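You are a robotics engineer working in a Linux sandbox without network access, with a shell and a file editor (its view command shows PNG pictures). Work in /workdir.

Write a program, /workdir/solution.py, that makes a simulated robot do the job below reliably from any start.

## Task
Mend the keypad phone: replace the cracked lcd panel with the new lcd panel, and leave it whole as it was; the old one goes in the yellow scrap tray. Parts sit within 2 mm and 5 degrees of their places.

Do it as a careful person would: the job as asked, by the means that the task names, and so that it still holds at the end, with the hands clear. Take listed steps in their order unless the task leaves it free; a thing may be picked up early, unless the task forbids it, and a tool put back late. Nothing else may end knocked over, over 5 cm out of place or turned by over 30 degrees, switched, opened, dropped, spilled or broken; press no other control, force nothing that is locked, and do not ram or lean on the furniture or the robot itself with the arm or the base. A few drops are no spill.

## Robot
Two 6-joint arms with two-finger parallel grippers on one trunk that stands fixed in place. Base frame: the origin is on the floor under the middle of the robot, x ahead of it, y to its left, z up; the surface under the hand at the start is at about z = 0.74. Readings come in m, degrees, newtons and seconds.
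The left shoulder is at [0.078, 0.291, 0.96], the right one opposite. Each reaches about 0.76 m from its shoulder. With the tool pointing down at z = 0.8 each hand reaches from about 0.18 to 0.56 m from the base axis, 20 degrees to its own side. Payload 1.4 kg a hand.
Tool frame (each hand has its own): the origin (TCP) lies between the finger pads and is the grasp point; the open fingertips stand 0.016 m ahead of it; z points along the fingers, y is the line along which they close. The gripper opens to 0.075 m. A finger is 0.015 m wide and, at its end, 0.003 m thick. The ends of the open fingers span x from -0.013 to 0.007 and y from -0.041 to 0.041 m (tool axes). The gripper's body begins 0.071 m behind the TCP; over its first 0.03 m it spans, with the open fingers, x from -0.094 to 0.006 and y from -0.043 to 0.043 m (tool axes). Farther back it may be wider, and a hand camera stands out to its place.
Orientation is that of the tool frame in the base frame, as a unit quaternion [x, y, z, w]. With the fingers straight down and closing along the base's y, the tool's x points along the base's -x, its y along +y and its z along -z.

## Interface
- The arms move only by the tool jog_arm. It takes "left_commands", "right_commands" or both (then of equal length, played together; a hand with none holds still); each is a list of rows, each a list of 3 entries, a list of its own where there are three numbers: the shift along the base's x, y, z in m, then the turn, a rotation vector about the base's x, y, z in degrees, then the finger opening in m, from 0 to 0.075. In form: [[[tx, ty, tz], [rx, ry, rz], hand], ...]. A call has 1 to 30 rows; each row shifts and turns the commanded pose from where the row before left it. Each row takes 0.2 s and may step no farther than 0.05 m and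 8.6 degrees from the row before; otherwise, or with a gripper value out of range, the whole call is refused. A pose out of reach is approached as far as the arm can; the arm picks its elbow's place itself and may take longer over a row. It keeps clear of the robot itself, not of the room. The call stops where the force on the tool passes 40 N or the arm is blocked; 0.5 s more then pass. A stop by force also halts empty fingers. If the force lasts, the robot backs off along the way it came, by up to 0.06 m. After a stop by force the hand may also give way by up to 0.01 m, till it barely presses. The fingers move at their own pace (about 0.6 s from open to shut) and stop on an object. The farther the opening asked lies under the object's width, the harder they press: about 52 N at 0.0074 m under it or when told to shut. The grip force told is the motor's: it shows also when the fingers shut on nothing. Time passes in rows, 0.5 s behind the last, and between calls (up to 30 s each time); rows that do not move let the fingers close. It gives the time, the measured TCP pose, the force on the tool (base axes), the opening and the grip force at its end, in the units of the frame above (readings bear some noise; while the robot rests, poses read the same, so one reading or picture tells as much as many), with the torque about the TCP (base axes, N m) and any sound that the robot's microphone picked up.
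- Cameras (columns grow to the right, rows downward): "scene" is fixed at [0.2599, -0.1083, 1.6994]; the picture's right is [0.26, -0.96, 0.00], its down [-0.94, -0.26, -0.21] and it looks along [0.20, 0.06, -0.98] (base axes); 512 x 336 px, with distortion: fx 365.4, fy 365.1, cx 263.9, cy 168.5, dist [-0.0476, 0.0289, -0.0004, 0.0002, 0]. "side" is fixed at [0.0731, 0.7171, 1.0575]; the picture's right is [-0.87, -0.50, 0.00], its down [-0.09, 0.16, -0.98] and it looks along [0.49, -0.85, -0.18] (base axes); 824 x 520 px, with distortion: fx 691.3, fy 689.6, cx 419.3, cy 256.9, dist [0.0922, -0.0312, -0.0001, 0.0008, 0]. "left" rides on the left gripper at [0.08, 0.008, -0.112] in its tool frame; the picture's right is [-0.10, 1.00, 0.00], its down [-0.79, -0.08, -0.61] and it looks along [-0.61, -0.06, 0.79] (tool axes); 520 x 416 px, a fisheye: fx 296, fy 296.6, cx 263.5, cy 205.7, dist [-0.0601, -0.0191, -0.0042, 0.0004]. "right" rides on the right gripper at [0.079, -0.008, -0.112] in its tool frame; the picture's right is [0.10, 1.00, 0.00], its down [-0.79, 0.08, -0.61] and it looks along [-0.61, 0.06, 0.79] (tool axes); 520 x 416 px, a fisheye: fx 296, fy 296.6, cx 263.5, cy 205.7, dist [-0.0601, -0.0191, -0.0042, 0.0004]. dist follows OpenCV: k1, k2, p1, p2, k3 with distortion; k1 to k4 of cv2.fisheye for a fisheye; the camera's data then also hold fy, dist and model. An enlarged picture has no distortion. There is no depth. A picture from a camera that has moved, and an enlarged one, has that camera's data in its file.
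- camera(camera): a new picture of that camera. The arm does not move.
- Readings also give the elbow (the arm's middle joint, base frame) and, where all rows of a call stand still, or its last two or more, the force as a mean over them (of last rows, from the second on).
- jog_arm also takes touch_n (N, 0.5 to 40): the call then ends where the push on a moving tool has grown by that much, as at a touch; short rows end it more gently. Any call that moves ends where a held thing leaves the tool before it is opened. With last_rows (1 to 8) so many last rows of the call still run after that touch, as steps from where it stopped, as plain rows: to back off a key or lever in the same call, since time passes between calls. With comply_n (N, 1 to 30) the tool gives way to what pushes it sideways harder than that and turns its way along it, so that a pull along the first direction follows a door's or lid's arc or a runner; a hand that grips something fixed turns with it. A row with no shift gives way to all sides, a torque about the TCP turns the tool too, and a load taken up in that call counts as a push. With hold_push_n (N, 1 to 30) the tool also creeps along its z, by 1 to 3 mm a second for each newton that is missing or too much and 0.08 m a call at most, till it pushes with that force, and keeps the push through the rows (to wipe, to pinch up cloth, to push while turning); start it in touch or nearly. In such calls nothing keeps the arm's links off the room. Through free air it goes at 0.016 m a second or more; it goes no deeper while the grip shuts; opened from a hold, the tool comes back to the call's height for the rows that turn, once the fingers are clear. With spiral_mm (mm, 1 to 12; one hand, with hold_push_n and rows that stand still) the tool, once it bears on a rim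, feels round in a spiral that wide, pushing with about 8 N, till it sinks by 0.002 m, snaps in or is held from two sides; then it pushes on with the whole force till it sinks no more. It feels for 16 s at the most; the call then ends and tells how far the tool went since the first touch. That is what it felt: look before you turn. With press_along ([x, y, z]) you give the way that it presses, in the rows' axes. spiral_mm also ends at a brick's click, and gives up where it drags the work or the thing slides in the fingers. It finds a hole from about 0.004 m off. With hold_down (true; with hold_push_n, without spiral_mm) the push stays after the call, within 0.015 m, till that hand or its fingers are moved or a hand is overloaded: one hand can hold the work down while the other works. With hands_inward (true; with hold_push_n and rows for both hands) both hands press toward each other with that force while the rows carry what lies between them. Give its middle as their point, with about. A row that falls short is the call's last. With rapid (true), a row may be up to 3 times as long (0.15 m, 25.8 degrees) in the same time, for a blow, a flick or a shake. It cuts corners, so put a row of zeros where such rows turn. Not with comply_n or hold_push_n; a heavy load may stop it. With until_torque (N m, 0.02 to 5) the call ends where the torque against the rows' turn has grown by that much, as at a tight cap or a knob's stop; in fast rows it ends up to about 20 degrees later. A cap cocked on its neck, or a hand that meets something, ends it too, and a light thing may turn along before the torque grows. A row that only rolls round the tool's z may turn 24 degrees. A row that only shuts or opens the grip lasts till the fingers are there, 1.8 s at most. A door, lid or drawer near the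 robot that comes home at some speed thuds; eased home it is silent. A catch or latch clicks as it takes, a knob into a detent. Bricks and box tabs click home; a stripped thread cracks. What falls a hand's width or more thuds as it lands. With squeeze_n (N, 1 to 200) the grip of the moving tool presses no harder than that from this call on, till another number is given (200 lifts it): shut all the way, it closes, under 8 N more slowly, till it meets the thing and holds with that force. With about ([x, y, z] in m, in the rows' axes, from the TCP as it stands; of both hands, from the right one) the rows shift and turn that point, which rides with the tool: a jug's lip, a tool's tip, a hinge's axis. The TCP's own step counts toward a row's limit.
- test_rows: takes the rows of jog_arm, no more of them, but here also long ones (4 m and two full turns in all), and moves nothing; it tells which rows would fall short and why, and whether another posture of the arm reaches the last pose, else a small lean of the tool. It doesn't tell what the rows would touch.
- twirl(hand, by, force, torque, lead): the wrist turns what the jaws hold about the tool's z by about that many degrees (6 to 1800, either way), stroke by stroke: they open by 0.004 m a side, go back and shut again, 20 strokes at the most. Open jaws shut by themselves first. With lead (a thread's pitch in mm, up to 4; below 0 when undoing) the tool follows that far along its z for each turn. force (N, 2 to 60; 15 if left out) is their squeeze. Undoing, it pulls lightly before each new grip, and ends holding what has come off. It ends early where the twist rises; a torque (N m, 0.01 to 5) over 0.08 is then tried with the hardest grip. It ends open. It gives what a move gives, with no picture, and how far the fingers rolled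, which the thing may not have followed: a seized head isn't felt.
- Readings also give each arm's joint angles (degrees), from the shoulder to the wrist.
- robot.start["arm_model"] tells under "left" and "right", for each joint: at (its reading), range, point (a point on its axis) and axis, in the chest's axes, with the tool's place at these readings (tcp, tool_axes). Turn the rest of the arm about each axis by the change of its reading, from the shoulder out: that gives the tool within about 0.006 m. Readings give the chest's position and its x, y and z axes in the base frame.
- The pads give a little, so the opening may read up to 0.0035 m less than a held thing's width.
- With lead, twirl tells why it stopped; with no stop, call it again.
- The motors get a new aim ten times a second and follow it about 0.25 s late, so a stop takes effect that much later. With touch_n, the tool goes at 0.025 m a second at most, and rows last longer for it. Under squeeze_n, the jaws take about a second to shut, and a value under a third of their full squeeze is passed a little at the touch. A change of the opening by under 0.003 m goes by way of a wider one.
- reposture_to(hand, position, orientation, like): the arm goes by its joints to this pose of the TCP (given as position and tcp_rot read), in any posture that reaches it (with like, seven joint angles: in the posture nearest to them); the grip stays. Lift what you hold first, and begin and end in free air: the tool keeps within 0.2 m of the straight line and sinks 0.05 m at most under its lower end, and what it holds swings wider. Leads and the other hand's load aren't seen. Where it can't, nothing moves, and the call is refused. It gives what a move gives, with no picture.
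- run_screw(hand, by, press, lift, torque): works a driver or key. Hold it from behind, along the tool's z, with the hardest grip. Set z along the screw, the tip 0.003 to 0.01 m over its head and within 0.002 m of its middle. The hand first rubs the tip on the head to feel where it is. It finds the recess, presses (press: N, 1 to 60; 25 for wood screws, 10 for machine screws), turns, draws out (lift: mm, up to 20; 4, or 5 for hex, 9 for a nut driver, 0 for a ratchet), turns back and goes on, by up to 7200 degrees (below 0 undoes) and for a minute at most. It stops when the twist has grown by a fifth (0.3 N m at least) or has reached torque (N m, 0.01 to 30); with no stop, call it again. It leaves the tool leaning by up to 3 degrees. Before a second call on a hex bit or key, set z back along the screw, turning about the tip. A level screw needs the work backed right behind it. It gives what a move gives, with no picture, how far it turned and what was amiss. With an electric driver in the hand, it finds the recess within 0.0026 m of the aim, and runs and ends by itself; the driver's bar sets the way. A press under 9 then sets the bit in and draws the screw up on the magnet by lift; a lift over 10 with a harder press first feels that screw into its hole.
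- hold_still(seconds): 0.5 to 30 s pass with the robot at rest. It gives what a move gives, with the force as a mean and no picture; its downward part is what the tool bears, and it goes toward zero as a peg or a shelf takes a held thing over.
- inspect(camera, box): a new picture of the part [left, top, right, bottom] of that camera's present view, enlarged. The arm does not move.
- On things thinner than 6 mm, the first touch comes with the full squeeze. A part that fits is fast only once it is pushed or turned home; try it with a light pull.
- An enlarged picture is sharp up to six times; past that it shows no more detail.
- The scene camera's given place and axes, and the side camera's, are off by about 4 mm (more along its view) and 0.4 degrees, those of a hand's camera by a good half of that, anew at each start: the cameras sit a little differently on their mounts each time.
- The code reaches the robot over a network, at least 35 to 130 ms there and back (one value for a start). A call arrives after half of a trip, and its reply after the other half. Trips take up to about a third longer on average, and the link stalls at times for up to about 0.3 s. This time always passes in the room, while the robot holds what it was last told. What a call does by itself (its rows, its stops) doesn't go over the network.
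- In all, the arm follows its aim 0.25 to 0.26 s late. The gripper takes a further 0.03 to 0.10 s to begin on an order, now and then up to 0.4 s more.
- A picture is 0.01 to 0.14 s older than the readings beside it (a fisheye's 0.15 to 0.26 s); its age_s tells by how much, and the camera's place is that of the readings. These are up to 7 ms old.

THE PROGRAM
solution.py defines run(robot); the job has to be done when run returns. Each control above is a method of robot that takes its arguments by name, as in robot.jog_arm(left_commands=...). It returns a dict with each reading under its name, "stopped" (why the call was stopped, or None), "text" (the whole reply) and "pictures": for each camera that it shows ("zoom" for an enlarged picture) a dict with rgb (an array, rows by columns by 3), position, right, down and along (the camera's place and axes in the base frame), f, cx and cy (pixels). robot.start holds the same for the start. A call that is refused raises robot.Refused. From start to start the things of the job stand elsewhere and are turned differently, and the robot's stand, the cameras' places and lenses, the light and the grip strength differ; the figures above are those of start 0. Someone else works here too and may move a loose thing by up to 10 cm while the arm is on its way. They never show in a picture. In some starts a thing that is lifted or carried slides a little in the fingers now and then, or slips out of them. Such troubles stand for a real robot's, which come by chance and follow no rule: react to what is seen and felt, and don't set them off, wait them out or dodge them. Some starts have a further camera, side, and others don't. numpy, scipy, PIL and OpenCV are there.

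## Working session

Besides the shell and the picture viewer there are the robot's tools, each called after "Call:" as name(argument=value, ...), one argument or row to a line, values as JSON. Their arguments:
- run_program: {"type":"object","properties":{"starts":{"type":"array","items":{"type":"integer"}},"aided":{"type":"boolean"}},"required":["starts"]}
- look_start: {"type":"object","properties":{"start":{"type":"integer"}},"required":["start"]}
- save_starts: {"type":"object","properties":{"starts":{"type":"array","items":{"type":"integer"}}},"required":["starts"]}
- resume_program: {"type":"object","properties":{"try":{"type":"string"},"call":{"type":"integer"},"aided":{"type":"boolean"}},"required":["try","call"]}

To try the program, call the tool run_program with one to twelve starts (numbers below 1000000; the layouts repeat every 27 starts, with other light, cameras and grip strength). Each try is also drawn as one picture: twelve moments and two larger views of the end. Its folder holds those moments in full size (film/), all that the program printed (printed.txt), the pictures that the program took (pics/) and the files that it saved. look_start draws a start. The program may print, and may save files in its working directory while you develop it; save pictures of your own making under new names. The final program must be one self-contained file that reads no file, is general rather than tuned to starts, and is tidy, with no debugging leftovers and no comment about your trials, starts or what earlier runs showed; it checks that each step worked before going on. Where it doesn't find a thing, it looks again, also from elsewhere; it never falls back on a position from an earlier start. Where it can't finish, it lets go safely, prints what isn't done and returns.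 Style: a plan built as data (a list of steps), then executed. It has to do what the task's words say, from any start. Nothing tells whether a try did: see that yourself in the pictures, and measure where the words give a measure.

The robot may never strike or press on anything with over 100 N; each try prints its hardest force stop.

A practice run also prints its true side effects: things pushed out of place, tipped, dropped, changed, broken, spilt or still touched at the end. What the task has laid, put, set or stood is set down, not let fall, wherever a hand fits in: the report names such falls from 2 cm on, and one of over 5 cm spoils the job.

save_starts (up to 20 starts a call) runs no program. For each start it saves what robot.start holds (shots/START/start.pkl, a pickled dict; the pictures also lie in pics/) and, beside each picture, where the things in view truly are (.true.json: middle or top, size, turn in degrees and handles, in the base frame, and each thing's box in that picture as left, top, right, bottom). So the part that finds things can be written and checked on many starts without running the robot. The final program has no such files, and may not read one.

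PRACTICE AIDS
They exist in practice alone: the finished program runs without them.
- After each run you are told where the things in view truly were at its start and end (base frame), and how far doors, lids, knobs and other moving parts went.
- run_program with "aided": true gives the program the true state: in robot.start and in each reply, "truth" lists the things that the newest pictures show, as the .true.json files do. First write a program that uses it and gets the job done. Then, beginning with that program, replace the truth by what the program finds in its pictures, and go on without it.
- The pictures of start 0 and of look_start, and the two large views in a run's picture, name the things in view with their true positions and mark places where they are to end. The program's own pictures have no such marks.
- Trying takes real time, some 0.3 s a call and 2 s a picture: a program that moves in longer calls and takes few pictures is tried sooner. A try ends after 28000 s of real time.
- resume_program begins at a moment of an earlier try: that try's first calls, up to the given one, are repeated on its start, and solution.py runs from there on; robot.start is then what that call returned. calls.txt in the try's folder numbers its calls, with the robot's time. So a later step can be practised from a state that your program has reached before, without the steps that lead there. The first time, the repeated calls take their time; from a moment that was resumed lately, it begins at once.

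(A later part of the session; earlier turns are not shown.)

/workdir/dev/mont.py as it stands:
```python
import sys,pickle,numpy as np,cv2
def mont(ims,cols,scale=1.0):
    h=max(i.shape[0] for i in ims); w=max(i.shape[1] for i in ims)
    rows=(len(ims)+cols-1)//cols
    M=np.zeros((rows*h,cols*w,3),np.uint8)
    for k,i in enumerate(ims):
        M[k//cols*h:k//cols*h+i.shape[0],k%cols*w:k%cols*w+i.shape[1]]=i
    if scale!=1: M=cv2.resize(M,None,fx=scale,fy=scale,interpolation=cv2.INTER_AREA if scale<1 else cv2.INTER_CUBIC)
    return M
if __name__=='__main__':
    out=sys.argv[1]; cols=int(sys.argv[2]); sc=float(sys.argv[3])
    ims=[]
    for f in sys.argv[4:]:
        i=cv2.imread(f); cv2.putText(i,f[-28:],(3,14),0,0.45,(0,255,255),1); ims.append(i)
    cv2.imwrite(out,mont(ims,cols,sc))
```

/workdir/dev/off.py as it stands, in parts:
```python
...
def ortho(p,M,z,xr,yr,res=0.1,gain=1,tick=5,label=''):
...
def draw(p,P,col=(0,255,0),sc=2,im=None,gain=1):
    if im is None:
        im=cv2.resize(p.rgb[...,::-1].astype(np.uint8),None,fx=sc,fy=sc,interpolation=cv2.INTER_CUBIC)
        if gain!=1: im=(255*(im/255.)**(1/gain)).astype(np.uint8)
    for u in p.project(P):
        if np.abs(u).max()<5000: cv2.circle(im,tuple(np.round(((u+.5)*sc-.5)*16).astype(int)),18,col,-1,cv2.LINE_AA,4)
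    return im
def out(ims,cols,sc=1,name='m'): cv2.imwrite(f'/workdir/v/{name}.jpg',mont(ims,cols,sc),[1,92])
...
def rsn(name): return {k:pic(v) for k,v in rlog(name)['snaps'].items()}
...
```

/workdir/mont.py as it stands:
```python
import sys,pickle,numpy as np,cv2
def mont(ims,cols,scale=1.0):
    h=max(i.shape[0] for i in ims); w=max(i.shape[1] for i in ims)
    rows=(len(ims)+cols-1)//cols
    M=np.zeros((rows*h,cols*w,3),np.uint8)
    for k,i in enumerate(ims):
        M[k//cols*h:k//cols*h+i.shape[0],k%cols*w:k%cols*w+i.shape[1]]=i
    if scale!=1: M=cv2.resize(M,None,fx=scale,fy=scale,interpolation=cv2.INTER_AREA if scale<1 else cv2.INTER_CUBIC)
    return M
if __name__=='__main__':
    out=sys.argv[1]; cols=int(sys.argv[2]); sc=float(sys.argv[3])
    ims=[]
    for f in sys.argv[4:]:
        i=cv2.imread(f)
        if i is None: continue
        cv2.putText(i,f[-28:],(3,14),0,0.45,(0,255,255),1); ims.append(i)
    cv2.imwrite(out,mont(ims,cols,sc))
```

```bash
cd /workdir && cat src/g_job.py
```

```text
# ---------------------------------------------------------------- the job

FREE_Z = BENCH_Z + 105
CARRY_Z = BENCH_Z + 50
HELD_DOUBT = (0.5, 1, 0.4, 3, 1.5, 1)
SYNC_DOUBT = (10, 10, 10, 0.25, 0.3, 0.3)


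def grip_pose(grip, height=0.0):
    """The tip's pose in a part's frame, with the fingers' lowest corner at that height."""
    return pointing((0, 0, height + 5.5 * abs(np.sin(np.radians(grip[1])))), *grip)


def apart(first, second):
    return np.linalg.norm((first - second)[:2, 3])


def is_new(picture, pose):
    """Whether the panel at that pose bears the green dot."""
    points = carry(pose, [(x, y, 3) for x in range(-10, 11) for y in range(-20, 1)])
    return colours_at(picture, points[None])["green"].mean() > 0.08


class Job:
    def __init__(self, robot):
        self.robot = robot
        self.arms = [Arm(robot, side) for side in ("left", "right")]
        self.scene = Picture(robot.start["pictures"]["scene"])
        self.poses, self.parked = {}, set()
        self.bare = self.strange = None  # the cells where the bench is free, and those where something may stand tall
        self.load = None  # (arm, part, the part's pose in the tip's frame)

    # ------------------------------------------------------------ moving about

    def travel(self, arm, goal):
        for other in self.arms:
            if other is not arm:
                self.park(other)
        self.parked.discard(arm.side)
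        z = CARRY_Z if self.load else FREE_Z
        arm.go(arm.raised(arm.tip, z), arm.raised(goal, z), arm.raised(goal, 0), pace=20 if self.load else 35)

    def park(self, arm):
        """Takes the hand out of the scene camera's view of the bench."""
        if arm.side not in self.parked:
            side = np.sign(arm.shoulder[1])
            arm.go(arm.raised(arm.tip, FREE_Z), pointing(arm.shoulder * (1, 1, 0) + (135, 160 * side, BENCH_Z + 200), 180 + 45 * side, 0), pace=40)
            self.parked.add(arm.side)

    def look_out(self, arm, place):
        """Brings the hand to where its camera has a clear view of that place."""
        toward = arm.bearing(place) + 180
        self.travel(arm, pointing((*place[:2], BENCH_Z + 130) + turn((0, 0, toward)) @ (80, 0, 0), toward, -20))

    # ------------------------------------------------------------ looking

    def scene_zoom(self, points, margin=0):
        return Picture(self.robot.inspect(camera="scene", box=self.scene.box_round(points, margin))["pictures"]["zoom"])

    def outlooks(self):
        """Views of the bench, first the scene camera's and then the hands': (pictures, what hides, how to enlarge)."""
        for arm in self.arms:
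            self.park(arm)
        yield [self.scene_zoom(corners((280, y, BENCH_Z), (720, y + 340, BENCH_Z))) for y in (-260, 80)], (), self.scene_zoom
        for arm, (ahead, inward) in itertools.product(self.arms, ((480, 200), (330, 280), (330, 50), (520, 0))):
            self.look_out(arm, arm.shoulder + (ahead, -inward * np.sign(arm.shoulder[1]), 0))
            yield [arm.look()], arm.blocks(), arm.look

    def search(self, *things):
        """Finds things anywhere on the bench."""
        things = [thing for thing in things if thing not in self.poses]
        for pictures, blocks, enlarge in self.outlooks() if things else ():
            if not blocks:
                colours = TopView(pictures).colours
                self.bare = cv2.medianBlur(colours["bench"].astype(np.uint8), 7) > 0
                self.strange = cv2.medianBlur((colours["bench"] | colours["dark"] | colours["pale"]).astype(np.uint8), 7) == 0
            for thing in things:
                for score, pose in TopView(pictures, thing.size[2], blocks).spots(thing.pattern):
                    trace("search", thing.name, score, pose[:3, 3], heading(pose))
                    if thing is PHONE and score > 0.7:
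                        fit = locate(enlarge(thing.corners(pose), 6), HOLDER + BACK.shape.at(BACK.seat), pose, 10, (0, -4, 4),
                                     blocks=blocks, doubt=(30, 30, 0.1, 0.05, 0.05, 15))
                        trace("  holder", fit.share, fit.pose[:3, 3], heading(fit.pose))
                        score, pose = fit.share + 0.2, level(fit.pose)
                    if score > 0.7 and (thing not in PANELS or is_new(enlarge(thing.corners(pose), 6), pose) == (thing is NEW_PANEL)):
                        self.poses[thing] = self.resting(thing, pose, pictures[0].pose[:3, 3])
                        break
            things = [thing for thing in things if thing not in self.poses]
            if not things:
                return
        if things:
            raise Trouble("did not find the " + ", the ".join(thing.name for thing in things))

    def resting(self, thing, pose, eye):
        """The pose of a thing that seemed from eye to lie on the bench, if really it lies in the phone."""
        if isinstance(thing, Part) and PHONE in self.poses:
            lifted = frame(pose[:3, 3] + (eye - pose[:3, 3]) * thing.seat[2, 3] / (eye[2] - BENCH_Z), pose[:3, :3])
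            if (np.abs(carry(inverse(self.poses[PHONE]), lifted[:3, 3])[:2]) < (24, 70)).all():
                return lifted
        return pose

    def seat_of(self, part):
        return self.poses[PHONE] @ part.seat

    def at_phone(self, part):
        return isinstance(part, Part) and part in self.poses and apart(self.poses[part], self.seat_of(part)) < 15

    def blocks(self, arm):
        """What hides the bench from the hand's camera."""
        return arm.blocks() + (self.load[1].shape.blocks(arm.tip @ self.load[2]) if self.load else [])

    def look_at_phone(self, arm, span):
        """A picture of the phone, by which the arm's readings are corrected."""
        holder = self.poses[PHONE]
        picture = arm.look(PHONE.corners(holder), 1.3 * span)
        inside = [part for part in PARTS if self.at_phone(part)]
        shape = HOLDER if BACK in inside or BOARD in inside else HOLDER + OPEN_FRONT
        blocks = self.blocks(arm) + [block for part in inside for block in part.shape.blocks(self.poses[part])]
        fit = locate(picture, shape, holder, span, blocks=blocks, doubt=LOOSE if span > 20 else SYNC_DOUBT)
        if fit.share < 0.8:
            wide = locate(picture, shape, holder, 45, (0, -5, 5), (0, -8, 8), blocks, keep=10, enough=0.8)
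            trace("  wide", fit.share, fit.count, wide.share, wide.count)
            fit = max(fit, wide, key=lambda each: each.count)
        tip = arm.tip
        snap("phone", picture, tip=tip, width=arm.width, fit=fit.pose)
        if fit.share < 0.6:
            raise Trouble(f"the {arm.side} hand's camera does not make out the holder")
        arm.is_really_at(holder @ inverse(fit.pose) @ tip)
        trace("  sync", arm.side, fit.share, fit.count, gap(arm.tip, tip))
        picture.pose = arm.tip @ arm.mount
        return picture

    def see(self, arm, part, span=6):
        """Measures a thing that lies about where it is thought to be."""
        pose = self.poses[part]
        if self.at_phone(part):
            picture = self.look_at_phone(arm, span)
            if part.size[1] < 60:
                picture = arm.look(part.corners(pose), 20)
            fit = max((refit(picture, part.shape, guess, self.blocks(arm), (3, 3, 1, 2, 1, 3), 8) for guess in (self.seat_of(part), pose)),
                      key=lambda each: each.share)
        elif part is TRAY:
            picture = silhouette(arm.look(part.corners(pose), 2 * span), "yellow")
            fit = locate(picture, part.shape, pose, span, (0, -7, 7), blocks=self.blocks(arm), doubt=(30, 30, 0.4, 0.3, 0.3, 15), keep=6)
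        else:
            picture = arm.look(part.corners(pose), 2 * span)
            fit = locate(picture, part.shape, pose, span, (0, -7, 7) if span > 8 else (0,), (0, 8) if span > 8 else (0,), self.blocks(arm),
                         (30, 30, 8, 5, 5, 15), keep=6)
        snap("see", picture, tip=arm.tip, width=arm.width, fit=fit.pose, part=part.name, guess=pose)
        trace("  see", part.name, fit.share, fit.count, "moved", gap(fit.pose, pose), "at", fit.pose[:3, 3], "tilt", tilt(fit.pose), "seat", gap(fit.pose, self.seat_of(part)) if self.at_phone(part) else "")
        if fit.share < (0.45 if part is TRAY else 0.68) or part in PANELS and is_new(picture, fit.pose) != (part is NEW_PANEL):
            del self.poses[part]
            raise Trouble(f"the {part.name} is not where it was")
        self.poses[part] = fit.pose

    def see_load(self):
        """Measures how the part sits in the fingers."""
        arm, part, held = self.load
        picture = arm.look(part.corners(arm.tip @ held), 16)
        fit = refit(picture, part.shape, arm.tip @ held, arm.blocks(), HELD_DOUBT, 12)
        snap("load", picture, tip=arm.tip, width=arm.width, fit=fit.pose, part=part.name, guess=arm.tip @ held)
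        trace("  load", part.name, fit.share, fit.count, "w", arm.width, "moved", gap(fit.pose, arm.tip @ held), "held", gap(inverse(fit.pose) @ arm.tip, grip_pose((270, 0))))
        if fit.share < 0.55:
            raise Trouble(f"the {part.name} does not sit right in the fingers")
        self.load = arm, part, inverse(arm.tip) @ fit.pose

    # ------------------------------------------------------------ choosing hand, grip and place

    def free_spot(self, part, wish):
        """The pose nearest to wish, and turned like it, where the bench has room for the part and the fingers."""
        taken = ~self.bare
        for thing, pose in self.poses.items():
            if thing is not part:
                taken = taken | footprint(pose, thing.size)
        middle = np.array(taken.shape) // 2
        kernel = footprint(frame(GRID[tuple(middle)], wish[:3, :3]), np.add(part.size, (66, 40, 0)))
        kernel = kernel[middle[0] - 50:middle[0] + 51, middle[1] - 50:middle[1] + 51].astype(np.float32)
        clash = kernel.sum() - cv2.filter2D((~taken).astype(np.float32), -1, kernel, borderType=cv2.BORDER_CONSTANT)
        return frame(GRID.reshape(-1, 3)[(np.linalg.norm(GRID - wish[:3, 3], axis=2) + 3 * clash).argmin()], wish[:3, :3])

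    @staticmethod
    def facing(arm, place, grip):
        """The level pose at place in which that grip leaves the wrist unrolled."""
        return frame(place, turn((0, 0, arm.bearing(place) + 180 - grip[0])))

    @property
    def between_arms(self):
        return (self.arms[0].shoulder + self.arms[1].shoulder) * (0.5, 0.5, 0) + (290, 0, BENCH_Z)

    def aside(self, part, arm, grip):
        place = arm.shoulder * (1, 1, 0) + (310, -40, BENCH_Z) if arm.side == "left" else self.between_arms
        return self.free_spot(part, self.facing(arm, place, grip))

    def in_tray(self, arm, grip):
        tray = self.poses[TRAY]
        toward = carry(inverse(tray), arm.shoulder) * (1, 1, 0)
        place = carry(tray, toward / np.linalg.norm(toward) * (7, 15, 0) + (0, 0, TRAY_FLOOR))
        for lean in (0, 6, 12):
            axis = turn((0, 0, arm.bearing(place))) @ (0, -lean, 0)
            goal = moved(self.facing(arm, place, grip), np.r_[0, 0, 23 * np.sin(np.radians(lean)), axis])
            if arm.posture(goal @ grip_pose(grip, 30))[1] > 2:
                break
        return goal

    def room(self, arm, tip):
        """How well the arm manages that pose: the joints' margin up to 1.5, less if the low camera comes near something."""
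        margin = min(arm.posture(shift(z=30) @ tip)[1], 1.5)
        camera = carry(tip, arm.mount[:3, 3])
        heights = 70.0 * self.strange
        for thing in {PHONE, TRAY} & set(self.poses):
            heights[footprint(self.poses[thing], np.add(thing.size, 12))] = thing.size[2]
        near = (np.linalg.norm(GRID[..., :2] - camera[:2], axis=2) < 50) & (BENCH_Z + heights + 25 > camera[2])
        return margin - min(0.02 * near.sum(), 6)

    def best_way(self, part, pose, grips, goal_of):
        """(merit, arm, grip) for a move of the part from pose; the merit is below zero where it strains the arm."""
        ways = []
        for arm, (rank, grip) in itertools.product(self.arms, enumerate(grips)):
            margin = self.room(arm, pose @ grip_pose(grip))
            if margin > -12:
                margin = min(margin, self.room(arm, goal_of(arm, grip) @ grip_pose(grip)))
            ways.append((margin - 0.05 * rank, arm, grip))
        return max(ways, key=lambda way: way[0])

    def fetch(self, part, goal_of, for_phone=False):
        """Takes the part with a hand and a grip that reach goal_of(arm, grip), if need be by way of a place between the arms."""
        self.search(part)
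        grips = part.grips if for_phone else part.loose_grips + part.grips
        first_grips = part.grips if self.at_phone(part) else part.loose_grips + part.grips
        merit, arm, grip = self.best_way(part, self.poses[part], [grip for grip in grips if grip in first_grips], goal_of)
        trace("direct", merit, arm.side, grip)
        if merit < -1.5:
            relays = []
            for azimuth in (180, 210, 150, 240, 120):
                stop = self.free_spot(part, frame(self.between_arms, turn((0, 0, azimuth - part.grips[0][0]))))
                first = self.best_way(part, self.poses[part], first_grips, lambda *_: stop)
                second = self.best_way(part, stop, grips, goal_of)
                relays.append((min(first[0], second[0]), stop, first, second))
                if relays[-1][0] > 0:
                    break
            relay_merit, stop, first, second = max(relays, key=lambda relay: relay[0])
            trace("relay", relay_merit, stop[:3, 3], heading(stop), first[1].side, first[2], second[1].side, second[2])
            if relay_merit > merit + 1:
                self.pick(part, *first[1:])
                self.set_down(stop)
                merit, arm, grip = second
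        if merit < -12:
            raise Trouble(f"no hand can take the {part.name} where it has to go")
        self.pick(part, arm, grip)
        return arm, grip

    # ------------------------------------------------------------ handling

    def pick(self, part, arm, grip):
        trace("PICK", part.name, arm.side, grip, "n", self.robot.n)
        hold = part.in_phone if self.at_phone(part) else part.loose
        width = part.size[1 if grip[0] % 180 == 0 else 0]
        in_part = grip_pose(grip, hold.height)
        arm.opening = width + hold.spare
        self.travel(arm, shift(z=40) @ self.poses[part] @ in_part)
        self.see(arm, part, 16)
        if self.room(arm, self.poses[part] @ in_part) < -12:
            raise Trouble(f"the {part.name} lies badly for that grip")
        arm.go(shift(z=17) @ self.poses[part] @ in_part, pace=10)
        within = np.array((2.0, 1.3, 1.0, 0.8, 1.5, 1.3))
        for look in range(4):
            goal = arm.over(self.poses[part] @ in_part, 5 if hold.lands or not look else 0)
            if look and (np.abs(arm.off(goal)[0]) < 1.3 * within).all():
                break
            arm.settle(goal, within if look else 2 * within)
            trace("  lined", arm.off(goal)[0], "n", self.robot.n)
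            self.see(arm, part)
        if hold.lands:
            arm.land(5, 5)
        arm.grip(0, squeeze_n=part.squeeze)
        trace("  grip", arm.width, "n", self.robot.n, gap(self.poses[part] @ in_part, arm.tip))
        if not -3 < arm.width - width < 1.5:
            raise Trouble(f"the fingers missed the {part.name}")
        held = inverse(arm.tip) @ self.poses.pop(part)
        held[1:3, 3] = 0, inverse(in_part)[2, 3] if hold.lands else held[2, 3]
        self.load = arm, part, held
        arm.go(arm.lifted(20), pace=4)
        self.see_load()

    def let_go(self, spare):
        arm, part, held = self.load
        self.poses[part], self.load = arm.tip @ held, None
        arm.grip(arm.width + spare, 2)
        arm.go(arm.lifted(30), pace=6)

    def set_down(self, pose):
        arm, part, held = self.load
        trace("SET DOWN", part.name, pose[:3, 3], "n", self.robot.n)
        self.travel(arm, arm.over(pose @ inverse(held), 22))
        self.see_load()
        goal = pose @ inverse(self.load[2])
        arm.settle(arm.over(goal, 8), (4, 4, 2.5, 1.5, 1.5, 4))
        arm.land(arm.tip[2, 3] - goal[2, 3])
        self.let_go(10)
        self.poses[part] = level(self.poses[part])
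        self.poses[part][2, 3] = BENCH_Z

    def misplacement(self, part, pose):
        """How far a part's corners lie beside its seat, and how high each of them lies over it."""
        errors = part.corners(inverse(self.poses[PHONE]) @ pose) - part.corners(part.seat)
        trace("  home?", errors[::2].ravel())
        return np.abs(errors[:, :2]).max(), errors[:, 2]

    def seated(self, part):
        """Whether a look shows the part down in its seat."""
        if not self.at_phone(part):
            return False
        _, arm, grip = self.best_way(part, self.seat_of(part), part.grips, lambda *_: self.seat_of(part))
        view = shift(z=30) @ self.seat_of(part) @ grip_pose(grip)
        if np.linalg.norm(gap(view, arm.tip)) > 20:
            self.travel(arm, view)
        self.see(arm, part, 12)
        beside, heights = self.misplacement(part, self.poses[part])
        return beside < 1.3 and heights.max() < 1.2

    def bring_home(self):
        """One try at putting the held part into its seat."""
        arm, part, _ = self.load
        touch = self.seat_of(part) @ part.lead
        within = np.array((0.6, 0.6, 1.0, 0.6, 0.6, 0.4))
        self.see_load()
        held = self.load[2]
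        for _ in range(6):
            self.look_at_phone(arm, 6)
            goal = arm.over(touch @ inverse(held), 3)
            trace("  seat", gap(arm.tip @ held, self.seat_of(part)))
            if (np.abs(arm.off(goal, held[:3, 3])[0]) < 1.3 * within).all():
                break
            arm.settle(goal, within, held[:3, 3], tries=7)
            trace("  lined", arm.off(goal, held[:3, 3])[0], "n", self.robot.n)
        arm.land(3, 2)
        arm.bear([(*self.poses[PHONE][:3, :3] @ push[:3], push[3]) for push in part.pushes])
        unloaded = arm.offsets
        try:
            self.see_load()
            self.look_at_phone(arm, 6)
            beside, heights = self.misplacement(part, arm.tip @ self.load[2])
        finally:
            arm.offsets = unloaded
        return beside < part.play and heights.mean() < 1.3

    def recover(self):
        """Frees the hands: what is still held is set down on the bench."""
        if self.load:
            arm, part, held = self.load
            arm.grip(0)
            if arm.width > part.size[0] - 5:
                arm.go(arm.lifted(12), pace=4)
                self.set_down(self.aside(part, arm, (heading(inverse(held)), 0)))
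            self.load = None
        for arm in self.arms:
            if arm.side not in self.parked:
                arm.grip(min(max(arm.width + 8, 40), 75))
                arm.go(arm.raised(arm.tip, CARRY_Z), pace=8)

    # ------------------------------------------------------------ the plan's steps

    def prepare(self):
        for arm in self.arms:
            self.park(arm)
            if not arm.find_fingers():
                raise Trouble(f"the {arm.side} hand's camera does not make out the fingers")
        self.search(PHONE, TRAY, NEW_PANEL)
        for part in (BACK, BOARD, OLD_PANEL):
            self.poses[part] = self.seat_of(part)
        for arm in self.arms[::-1]:
            self.look_out(arm, self.poses[PHONE][:3, 3])
            self.look_at_phone(arm, 30)

    def set_aside(self, part):
        self.search(part)
        if self.at_phone(part):
            arm, grip = self.fetch(part, lambda arm, grip: self.aside(part, arm, grip))
            self.set_down(self.aside(part, arm, grip))
            self.see(arm, part, 12)

    def scrap(self, part):
        self.search(TRAY, part)
        if not self.scrapped(part):
            arm, grip = self.fetch(part, self.in_tray)
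            self.travel(arm, shift(z=CARRY_Z - BENCH_Z) @ self.in_tray(arm, grip) @ inverse(self.load[2]))
            self.see(arm, TRAY, 20)
            self.set_down(self.in_tray(arm, grip))
            del self.poses[TRAY], self.poses[part]
            self.search(TRAY, part)
        if not self.scrapped(part):
            raise Trouble(f"the {part.name} does not lie in the tray")

    def scrapped(self, part):
        return (np.abs(carry(inverse(self.poses[TRAY]), self.poses[part][:3, 3])[:2]) < (29, 39)).all()

    def fit(self, part):
        self.search(part)
        if self.seated(part):
            return
        seat = self.seat_of(part)
        arm, _ = self.fetch(part, lambda *_: seat, for_phone=True)
        trace("FIT", part.name, "n", self.robot.n)
        self.travel(arm, shift(z=20) @ seat @ inverse(self.load[2]))
        for _ in range(4):
            if self.bring_home():
                break
            arm.go(shift(z=10) @ arm.tip, pace=3)
        else:
            raise Trouble(f"the {part.name} does not go into its seat")
        self.let_go(6 if part is NEW_PANEL else 14)
        self.poses[part] = seat
        if not self.seated(part):
            raise Trouble(f"the {part.name} is not down in its seat")

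    def press_shut(self, part):
        """Presses on the part with the shut fingers, so that the housing's catches and the cover's all take."""
        self.fit(part)
        _, arm, grip = self.best_way(part, self.seat_of(part), part.grips, lambda *_: self.seat_of(part))
        goal = self.seat_of(part) @ grip_pose(grip, part.size[2])
        arm.grip(4, 4)
        arm.settle(arm.over(goal, 5), (3, 3, 1.5, 2, 2, 5))
        arm.land(5)
        arm.bear(PRESS)
        arm.opening = 60
        arm.go(shift(z=10) @ arm.tip, shift(z=20) @ goal, pace=4)
        if not self.seated(part):
            raise Trouble(f"the {part.name} does not stay shut")

    def finish(self):
        for arm in self.arms:
            self.park(arm)


PLAN = (("find the phone, the scrap tray and the new panel", Job.prepare),
        ("take off the back", Job.set_aside, BACK),
        ("take out the board", Job.set_aside, BOARD),
        ("put the cracked panel in the scrap tray", Job.scrap, OLD_PANEL),
        ("fit the new panel", Job.fit, NEW_PANEL),
        ("put the board back", Job.fit, BOARD),
        ("put the back on", Job.fit, BACK),
        ("press the back shut", Job.press_shut, BACK),
        ("draw the hands clear", Job.finish))
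TRIES = 5


def carry_out(job, title, action, *things):
    for attempt in range(TRIES):
        try:
            if attempt:
                job.recover()
            action(job, *things)
            return True
        except (Trouble, job.robot.Refused) as trouble:
            print(f"{title}: {trouble}")
            trace("TROUBLE", title, trouble, "n", job.robot.n)
    return False
```

```bash
cd /workdir && cat dev/devtools.py dev/ehead.py dev/all.py dev/e10.py dev/off.py dev/sn.py dev/sum.sh dev/r.sh dev/sub.py dev/lg.py
```

```text
import pickle as _pk, os as _os
np.set_printoptions(precision=2,suppress=True,linewidth=250,floatmode='fixed')
_TF=[]; _REC=[]
def trace(*a):
    if not _TF: _TF.append(open('trace.txt','w'))
    print(*[round(float(x),2) if isinstance(x,(float,np.floating)) else x for x in a],flush=True,file=_TF[0])
_TG=[]
def trace2(*a):
    if not _TG: _TG.append(open('trace2.txt','w'))
    print(_REC[0].n if _REC else '',*a,flush=True,file=_TG[0])
THINGS={t.name:t for t in (PHONE,TRAY,*PARTS)}
def arm_state(a): return {k:v for k,v in vars(a).items() if k not in('robot','lens','reply')}
def job_state(j):
    d={k:v for k,v in vars(j).items() if k not in('robot','arms','scene','poses','load','bare','strange')}
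    return dict(arms=[arm_state(a) for a in j.arms],poses={t.name:p for t,p in j.poses.items()},load=j.load and (j.load[0].side,j.load[1].name,j.load[2]),more=d)
class Recorder:
    def __init__(s,robot): s.r=robot; s.start=robot.start; s.Refused=robot.Refused; s.log=[]; s.n=0; s.job=None; s.states={}; _REC.append(s)
    def keep(s):
        if s.job: s.states[s.n]=_pk.dumps(job_state(s.job))
    def __getattr__(s,name):
        def f(**kw):
            s.keep()
            r=getattr(s.r,name)(**kw); s.n+=1
            s.log.append((name,kw,{k:v for k,v in r.items() if k!='pictures'}))
            if r.get('stopped') or r.get('heard'): trace('  [call %d]'%s.n,r.get('stopped'),r.get('heard'))
            return r
        return f
SNAPS={}
def snap(tag,picture,**more):
    k='%03d%s'%(_REC[0].n if _REC else 0,tag); SNAPS[k]=dict(vars(picture),**more); SNAPS[k]['rgb']=picture.rgb.astype(np.uint8)
def save_all(rec):
    rec.keep(); _pk.dump(dict(start=rec.start,log=rec.log,snaps=SNAPS,states=rec.states,room=(rec.job.bare,rec.job.strange) if rec.job else None),open('log.pkl','wb'))
def show(a,tag=''): trace(tag,'n',a.robot.n,'tip',a.tip[:3,3],'aim-q',a.aim-a.joints,'F',a.force,'w',a.width)
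def resume(robot,run,call):
    d=_pk.load(open('/workdir/runs/%s/log.pkl'%run,'rb')); robot.start=d['start']; robot.n=call
    st=_pk.loads(d['states'][call]); j=robot.job=Job(robot); j.bare,j.strange=d["room"]; j.__dict__.update(st['more'])
    for a,v in zip(j.arms,st['arms']): a.__dict__.update(v)
    j.poses={THINGS[k]:p for k,p in st['poses'].items()}
    if st['load']: j.load=(j.arms[st['load'][0]=='right'],THINGS[st['load'][1]],st['load'][2])
    return j
def steps(job,first=0,last=99):
    for step in PLAN[first:last]:
        trace('=====',step[0],'n',job.robot.n)
        if not carry_out(job,*step): print('not done:',step[0]); trace('GAVE UP'); return
    trace('===== end n',job.robot.n)
def fixed(job,cam,tag,lo,hi,M=None):
    P=Picture(job.robot.start['pictures'][cam]); p=Picture(job.robot.inspect(camera=cam,box=P.box_round(carry(job.poses[PHONE] if M is None else M,corners(lo,hi)),5))['pictures']['zoom']); snap(tag,p)
def run(robot):
    rec=Recorder(robot)
    try: main(rec)
    finally: save_all(rec)
def main(robot):
    job=robot.job=Job(robot); steps(job)
def main(robot):
    job=robot.job=Job(robot); job.prepare(); job.poses[COVER]=job.seat_of(COVER); F=job.poses[PHONE]
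    arm=job.arms[0]
    show(arm,'before regain'); j=arm.joints; arm.regain(); show(arm,'after'); trace(arm.joints-j, arm.reply['time'], arm.reply['stopped'])
    j=arm.joints; arm.grip(60,3); trace('still',arm.joints-j)
    job.set_aside(COVER)
    snap('coverbench',arm.look(COVER.corners(job.poses[COVER]),20),tip=arm.tip,width=arm.width,M=job.poses[COVER])
    arm.opening=75
    for k,(dz,az,lean,dy) in enumerate(((30,270,5,0),(70,270,0,30),(50,240,0,20))):
        job.travel(arm,F@shift(0,dy,27+dz)@grip_pose((az,lean))); p=job.look_at_phone(arm,12)
        snap('open%d'%k,arm.look(BACK.corners(job.seat_of(BACK)),8),tip=arm.tip,width=arm.width,M=F)
    job.park(arm); snap('scene',job.scene_zoom(PHONE.corners(F),6),M=F)
    job.fit(COVER)
    job.finish()
import sys,pickle,json,glob
sys.path.insert(0,'/workdir/dev'); sys.path.insert(0,'/workdir')
from core import *
from mont import mont
def start(s): return pickle.load(open(f'/workdir/shots/{s}/start.pkl','rb'))
def things(s):
    th={}
    for f in glob.glob(f'/workdir/shots/{s}/pics/*.true.json'):
        for t in json.load(open(f))['things']: th[t['name']]=t
    return th
def log(run):
    g=sorted(glob.glob(f'/workdir/runs/{run}*/log.pkl')); return pickle.load(open(g[0],'rb'))
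def pic(d):
    p=Picture.__new__(Picture); p.__dict__.update(d); p.rgb=p.rgb.astype(np.float32); return p
def snaps(run): return {k:pic(v) for k,v in log(run)['snaps'].items()}
def ortho(p,M,z,xr,yr,res=0.1,gain=1,tick=5,label=''):
    "view of the plane z of the frame M; columns along +y, rows along +x"
    X,Y=np.meshgrid(np.arange(xr[0],xr[1],res),np.arange(yr[0],yr[1],res),indexing='ij')
    u=p.project(carry(M,np.c_[X.ravel(),Y.ravel(),np.full(X.size,z)])).reshape(*X.shape,2).astype(np.float32)
    im=cv2.remap(p.rgb[...,::-1].astype(np.uint8),u[...,0],u[...,1],cv2.INTER_CUBIC)
    if gain!=1: im=(255*(im/255.)**(1/gain)).astype(np.uint8)
    im=np.ascontiguousarray(im); st=max(1,tick//5)
    for y in range(int(np.ceil(yr[0])),int(yr[1])):
        if y%st: continue
        c=int(round((y-yr[0])/res)); cv2.line(im,(c,0),(c,12 if y%tick==0 else 5),(0,255,255),1)
        if y%tick==0: cv2.putText(im,str(y),(c-8,24),0,.38,(0,255,255),1)
    for x in range(int(np.ceil(xr[0])),int(xr[1])):
        if x%st: continue
        c=int(round((x-xr[0])/res)); cv2.line(im,(0,c),(12 if x%tick==0 else 5,c),(0,255,255),1)
        if x%tick==0: cv2.putText(im,str(x),(14,c+4),0,.38,(0,255,255),1)
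    if label: cv2.putText(im,label,(40,im.shape[0]-8),0,.5,(255,0,255),1)
    return im
def draw(p,P,col=(0,255,0),sc=2,im=None,gain=1):
    if im is None:
        im=cv2.resize(p.rgb[...,::-1].astype(np.uint8),None,fx=sc,fy=sc,interpolation=cv2.INTER_CUBIC)
        if gain!=1: im=(255*(im/255.)**(1/gain)).astype(np.uint8)
    for u in p.project(P):
        if np.abs(u).max()<5000: cv2.circle(im,tuple(np.round(((u+.5)*sc-.5)*16).astype(int)),18,col,-1,cv2.LINE_AA,4)
    return im
def out(ims,cols,sc=1,name='m'): cv2.imwrite(f'/workdir/v/{name}.jpg',mont(ims,cols,sc),[1,92])
F0=shift(530,92,740)
from scipy.optimize import least_squares
def shapefit(S,Ms,model,s0,free,rngs=(8,5,3,2,2),blocks=lambda k:(),refine=(),own=lambda s:()):
    "S: name->Picture, Ms: name->pose of the model. Fits shape parameters (and poses named in refine)."
    s=dict(s0); Ms=dict(Ms); groups=sorted(set(refine.values())) if refine else []
    for rng in rngs:
        obs={}
        for k,M in Ms.items():
            p=S[k]; o=model(s).at(M); eye=p.pose[:3,3]; sight=eye-o.points
            facing=(sight*o.outward).sum(1)/np.linalg.norm(sight,axis=1); u=p.project(o.points)
            bl=list(blocks(k))+[(M,a,b) for a,b in own(s)]+(hand_blocks(p.tip,getattr(p,'width',75)) if hasattr(p,'tip') else [])
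            ok=(facing<o.slack)&p.holds(u,6)&~screened(eye,o.points,bl)
            t=p.project(o.points+0.05*o.along)-u; n=t[:,::-1]*(1,-1)/(np.linalg.norm(t,axis=1)[:,None]+1e-9)
            off,st=find_edges(p,u,n,rng); ok&=st>2.5
            obs[k]=((u+n*off[:,None])[ok],n[ok],ok)
        def res(x):
            t=dict(s); t.update(zip(free,x)); P=model(t).points; r=[]
            for k,M in Ms.items():
                e,n,ok=obs[k]
                if k in refine: i=groups.index(refine[k]); M=M@nudged(x[len(free)+6*i:len(free)+6*i+6])
                if ok.any(): r.append(((S[k].project(carry(M,P[ok]))-e)*n).sum(1))
            r.append(0.1*(x[:len(free)]-[s0[f] for f in free])); r.append(x[len(free):]*0.3)
            return np.concatenate(r)
        o=least_squares(res,np.r_[[s[f] for f in free],np.zeros(6*len(groups))],loss='cauchy',f_scale=max(0.4,rng/5),max_nfev=20)
        s.update(zip(free,o.x))
        for k in refine:
            i=groups.index(refine[k]); Ms[k]=Ms[k]@nudged(o.x[len(free)+6*i:len(free)+6*i+6])
    print({f:round(float(s[f]),2) for f in free},'med',round(np.median(np.abs(o.fun)),2),len(o.fun))
    return s,Ms
def rlog(name): return pickle.load(open(f'/workdir/runs/{name}/log.pkl','rb'))
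def rsn(name): return {k:pic(v) for k,v in rlog(name)['snaps'].items()}
def tpose(t,z=None): c=np.array(t.get('centre',t.get('top')))*1000; return frame((c[0],c[1],740 if z is None else z),turn((0,0,t['yaw']+90)))
# usage: sn.py run key [key...] : draws the fits of the snaps whose names start with the keys
from off import *
def shown(p,k,sc=1.0):
    im=None; bl=hand_blocks(p.tip,p.width) if hasattr(p,'tip') else []
    if hasattr(p,'fit'):
        sh=THINGS[p.part].shape if hasattr(p,'part') else (finger_shape(p.width) if 'fing' in k else HOLDER)
        im=draw(p,carry(p.fit,sh.seen(p,p.fit,[] if 'fing' in k else bl)[0]),(255,0,255),sc)
    else: im=draw(p,np.zeros((0,3)),sc=sc)
    cv2.putText(im,k,(3,14),0,.5,(0,255,255),1); return im
if __name__=='__main__':
    S=rsn(sys.argv[1]); keys=sys.argv[2:]
    if not keys: print(list(S))
    else:
        ks=[k for q in keys for k in S if k.startswith(q) or q==k[3:]]
        out([shown(S[k],k,1.0 if len(ks)>4 else 1.5) for k in ks],3 if len(ks)>4 else 2)
#!/bin/bash
for d in "$@"; do for r in /workdir/runs/${d}_*; do echo "## $(basename $r)"; grep -a "=====\|TROUBLE\|GAVE\|\[call\|relay" $r/trace.txt | sed 's/===== //; s/^\([a-z]* [a-z]* [a-z]* [a-z]*\)[a-z ,]* n \([0-9]*\)$/\1@\2/' | tr '\n' ';' | cut -c1-1800; echo; grep -a -A12 Traceback $r/printed.txt | tail -8; done; done
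#!/bin/bash
# r.sh run call first [last] : build a resuming solution
cat > /workdir/dev/res.py <<X
def main(robot):
    job=resume(robot,'$1',$2); steps(job,$3,${4:-99})
X
/workdir/mk.sh dev/ehead.py dev/res.py
def sub(f,*pairs):
    f='/workdir/src/'+f; s=open(f).read()
    for a,b in pairs:
        assert s.count(a)==1,(f,s.count(a),a)
        s=s.replace(a,b)
    open(f,'w').write(s)
def between(f,a,b,new):
    f='/workdir/src/'+f; s=open(f).read(); i=s.index(a); j=s.index(b,i+1) if b else len(s); open(f,'w').write(s[:i]+new+s[j:])
from off import *
d=rlog(sys.argv[1]); L=d['log']; a,b=int(sys.argv[2]),int(sys.argv[3]); base=min(d['states']) if d['states'] else 0
for c in range(a,b+1):
    if c-1-base>=len(L): break
    n,kw,r=L[c-1-base]
    side='left' if 'left_commands' in kw else 'right' if 'right_commands' in kw else kw.get('camera',kw.get('hand'))
    if n in('inspect','camera'): print(c,n,side); continue
    st=pickle.loads(d['states'][c]) if c in d['states'] else None
    print(c,n,side,len(kw.get(side+'_commands',[])),'t',r['time'],r[side+'_position'],r[side+'_joint angles'],'aim',st and st['arms'][side=='right']['aim'],'F',r[side+'_contact_force'],'w',r[side+'_gripper_width'],r['stopped'] or '',[(k,v) for k,v in r.items() if 'reach' in k or 'heard' in k or 'short' in k or 'clear' in k])
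```

```bash
cd /workdir/dev && cat > t18.py <<'E'
from off import *
ims=[]
for s in (0,1,2):
    S=rsn('029_start%d'%s)
    print([k for k in S if 'open' in k or 'scene' in k or 'coverbench' in k])
    for k in S:
        if 'open' in k: ims.append(draw(S[k],np.zeros((0,3)),sc=1.0))
out(ims,3)
E
python3 t18.py
```

```text
['034coverbench', '037open0', '040open1', '043open2', '045scene']
['036coverbench', '039open0', '042open1', '045open2', '047scene']
['037coverbench', '040open0', '043open1', '046open2', '048scene']
```

View /workdir/v/m.jpg

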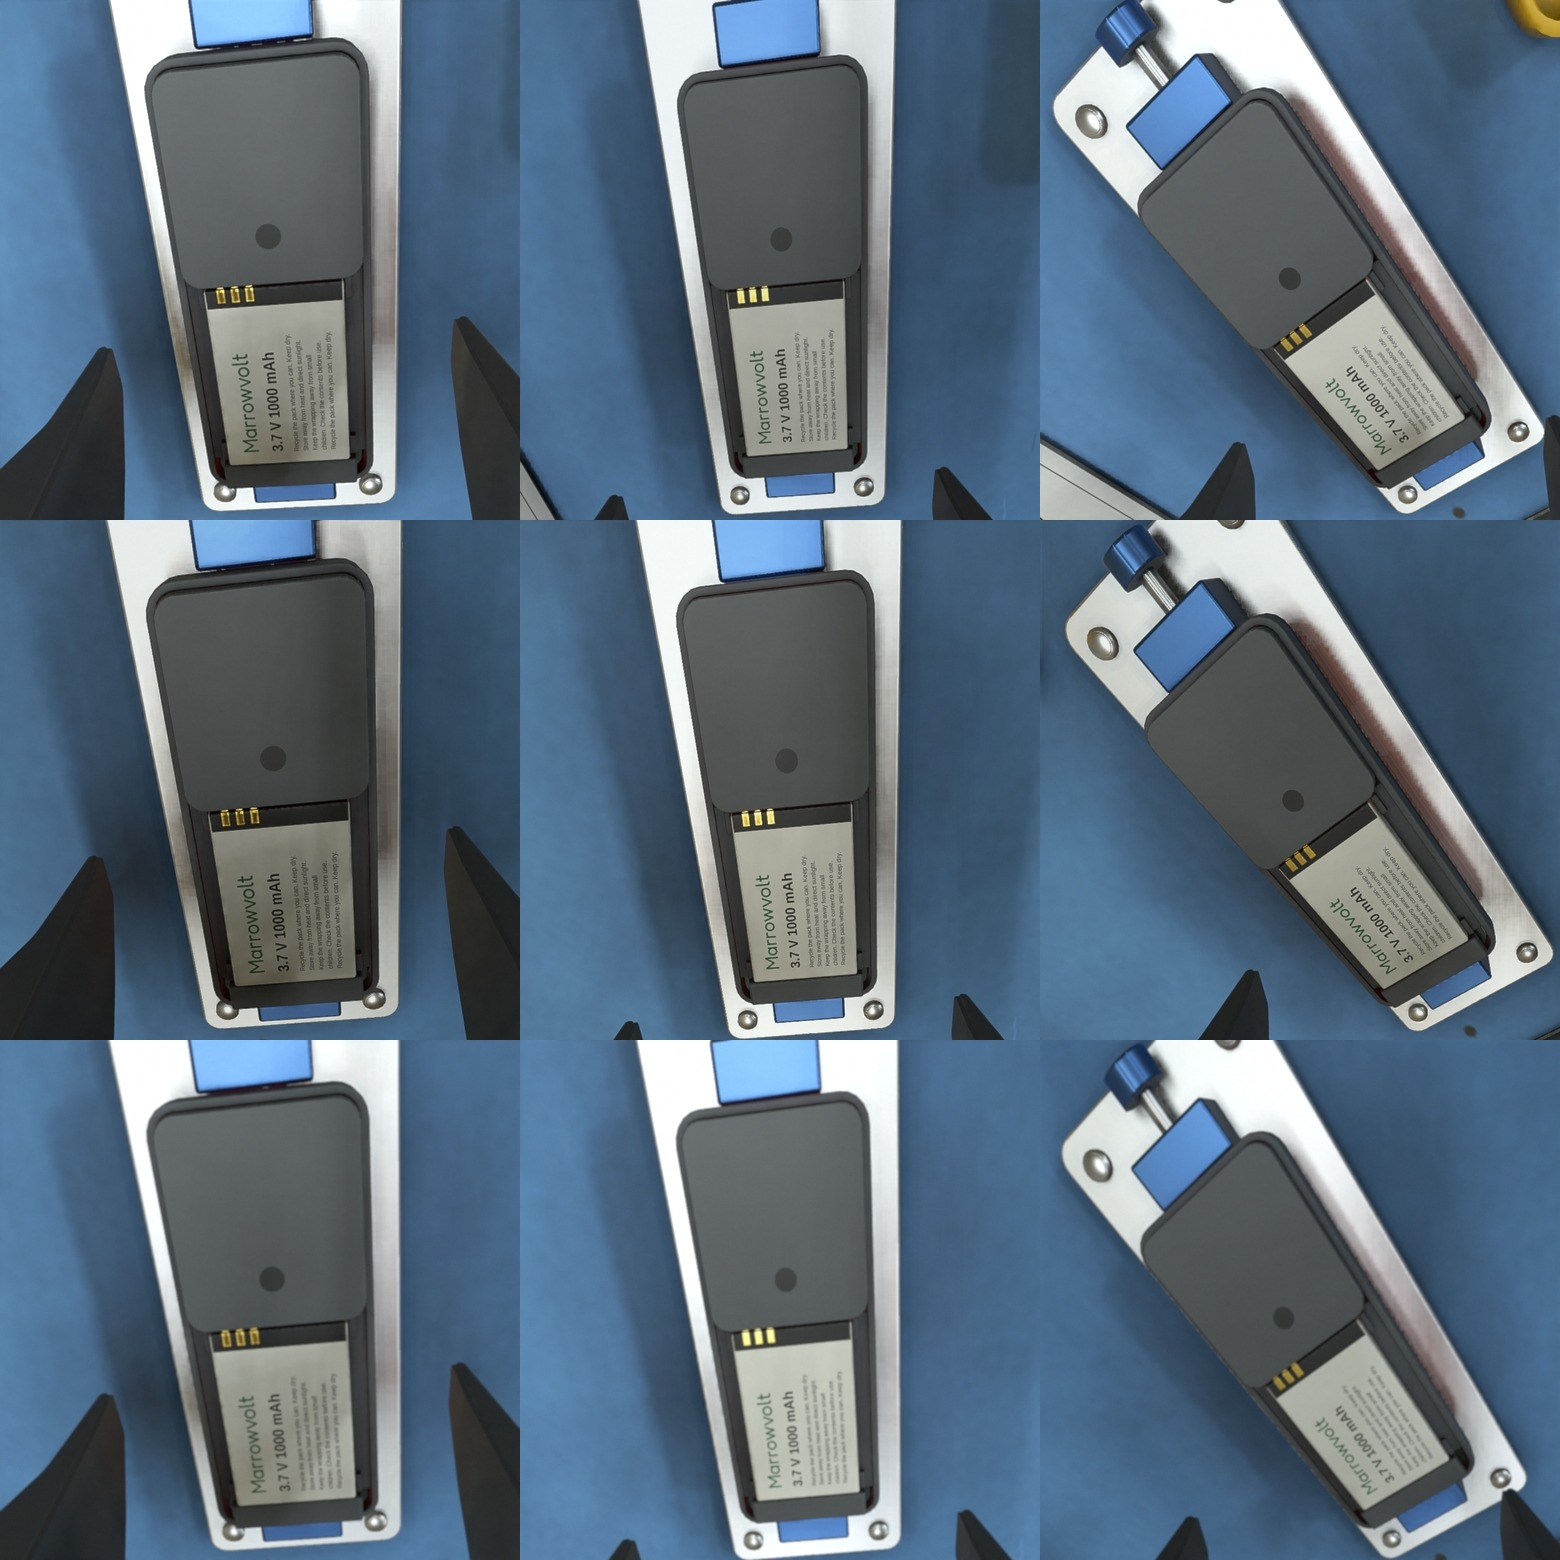

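```bash
cd /workdir/dev && cat > t18.py <<'E'
from off import *
ims=[]
S=rsn('029_start0')
for k in S:
    if 'open' in k: ims.append(ortho(S[k],S[k].M,38,(-32,32),(-66,66),0.1,gain=1.6,label=k))
out(ims,1)
E
python3 t18.py
```

```text
(no output)
```

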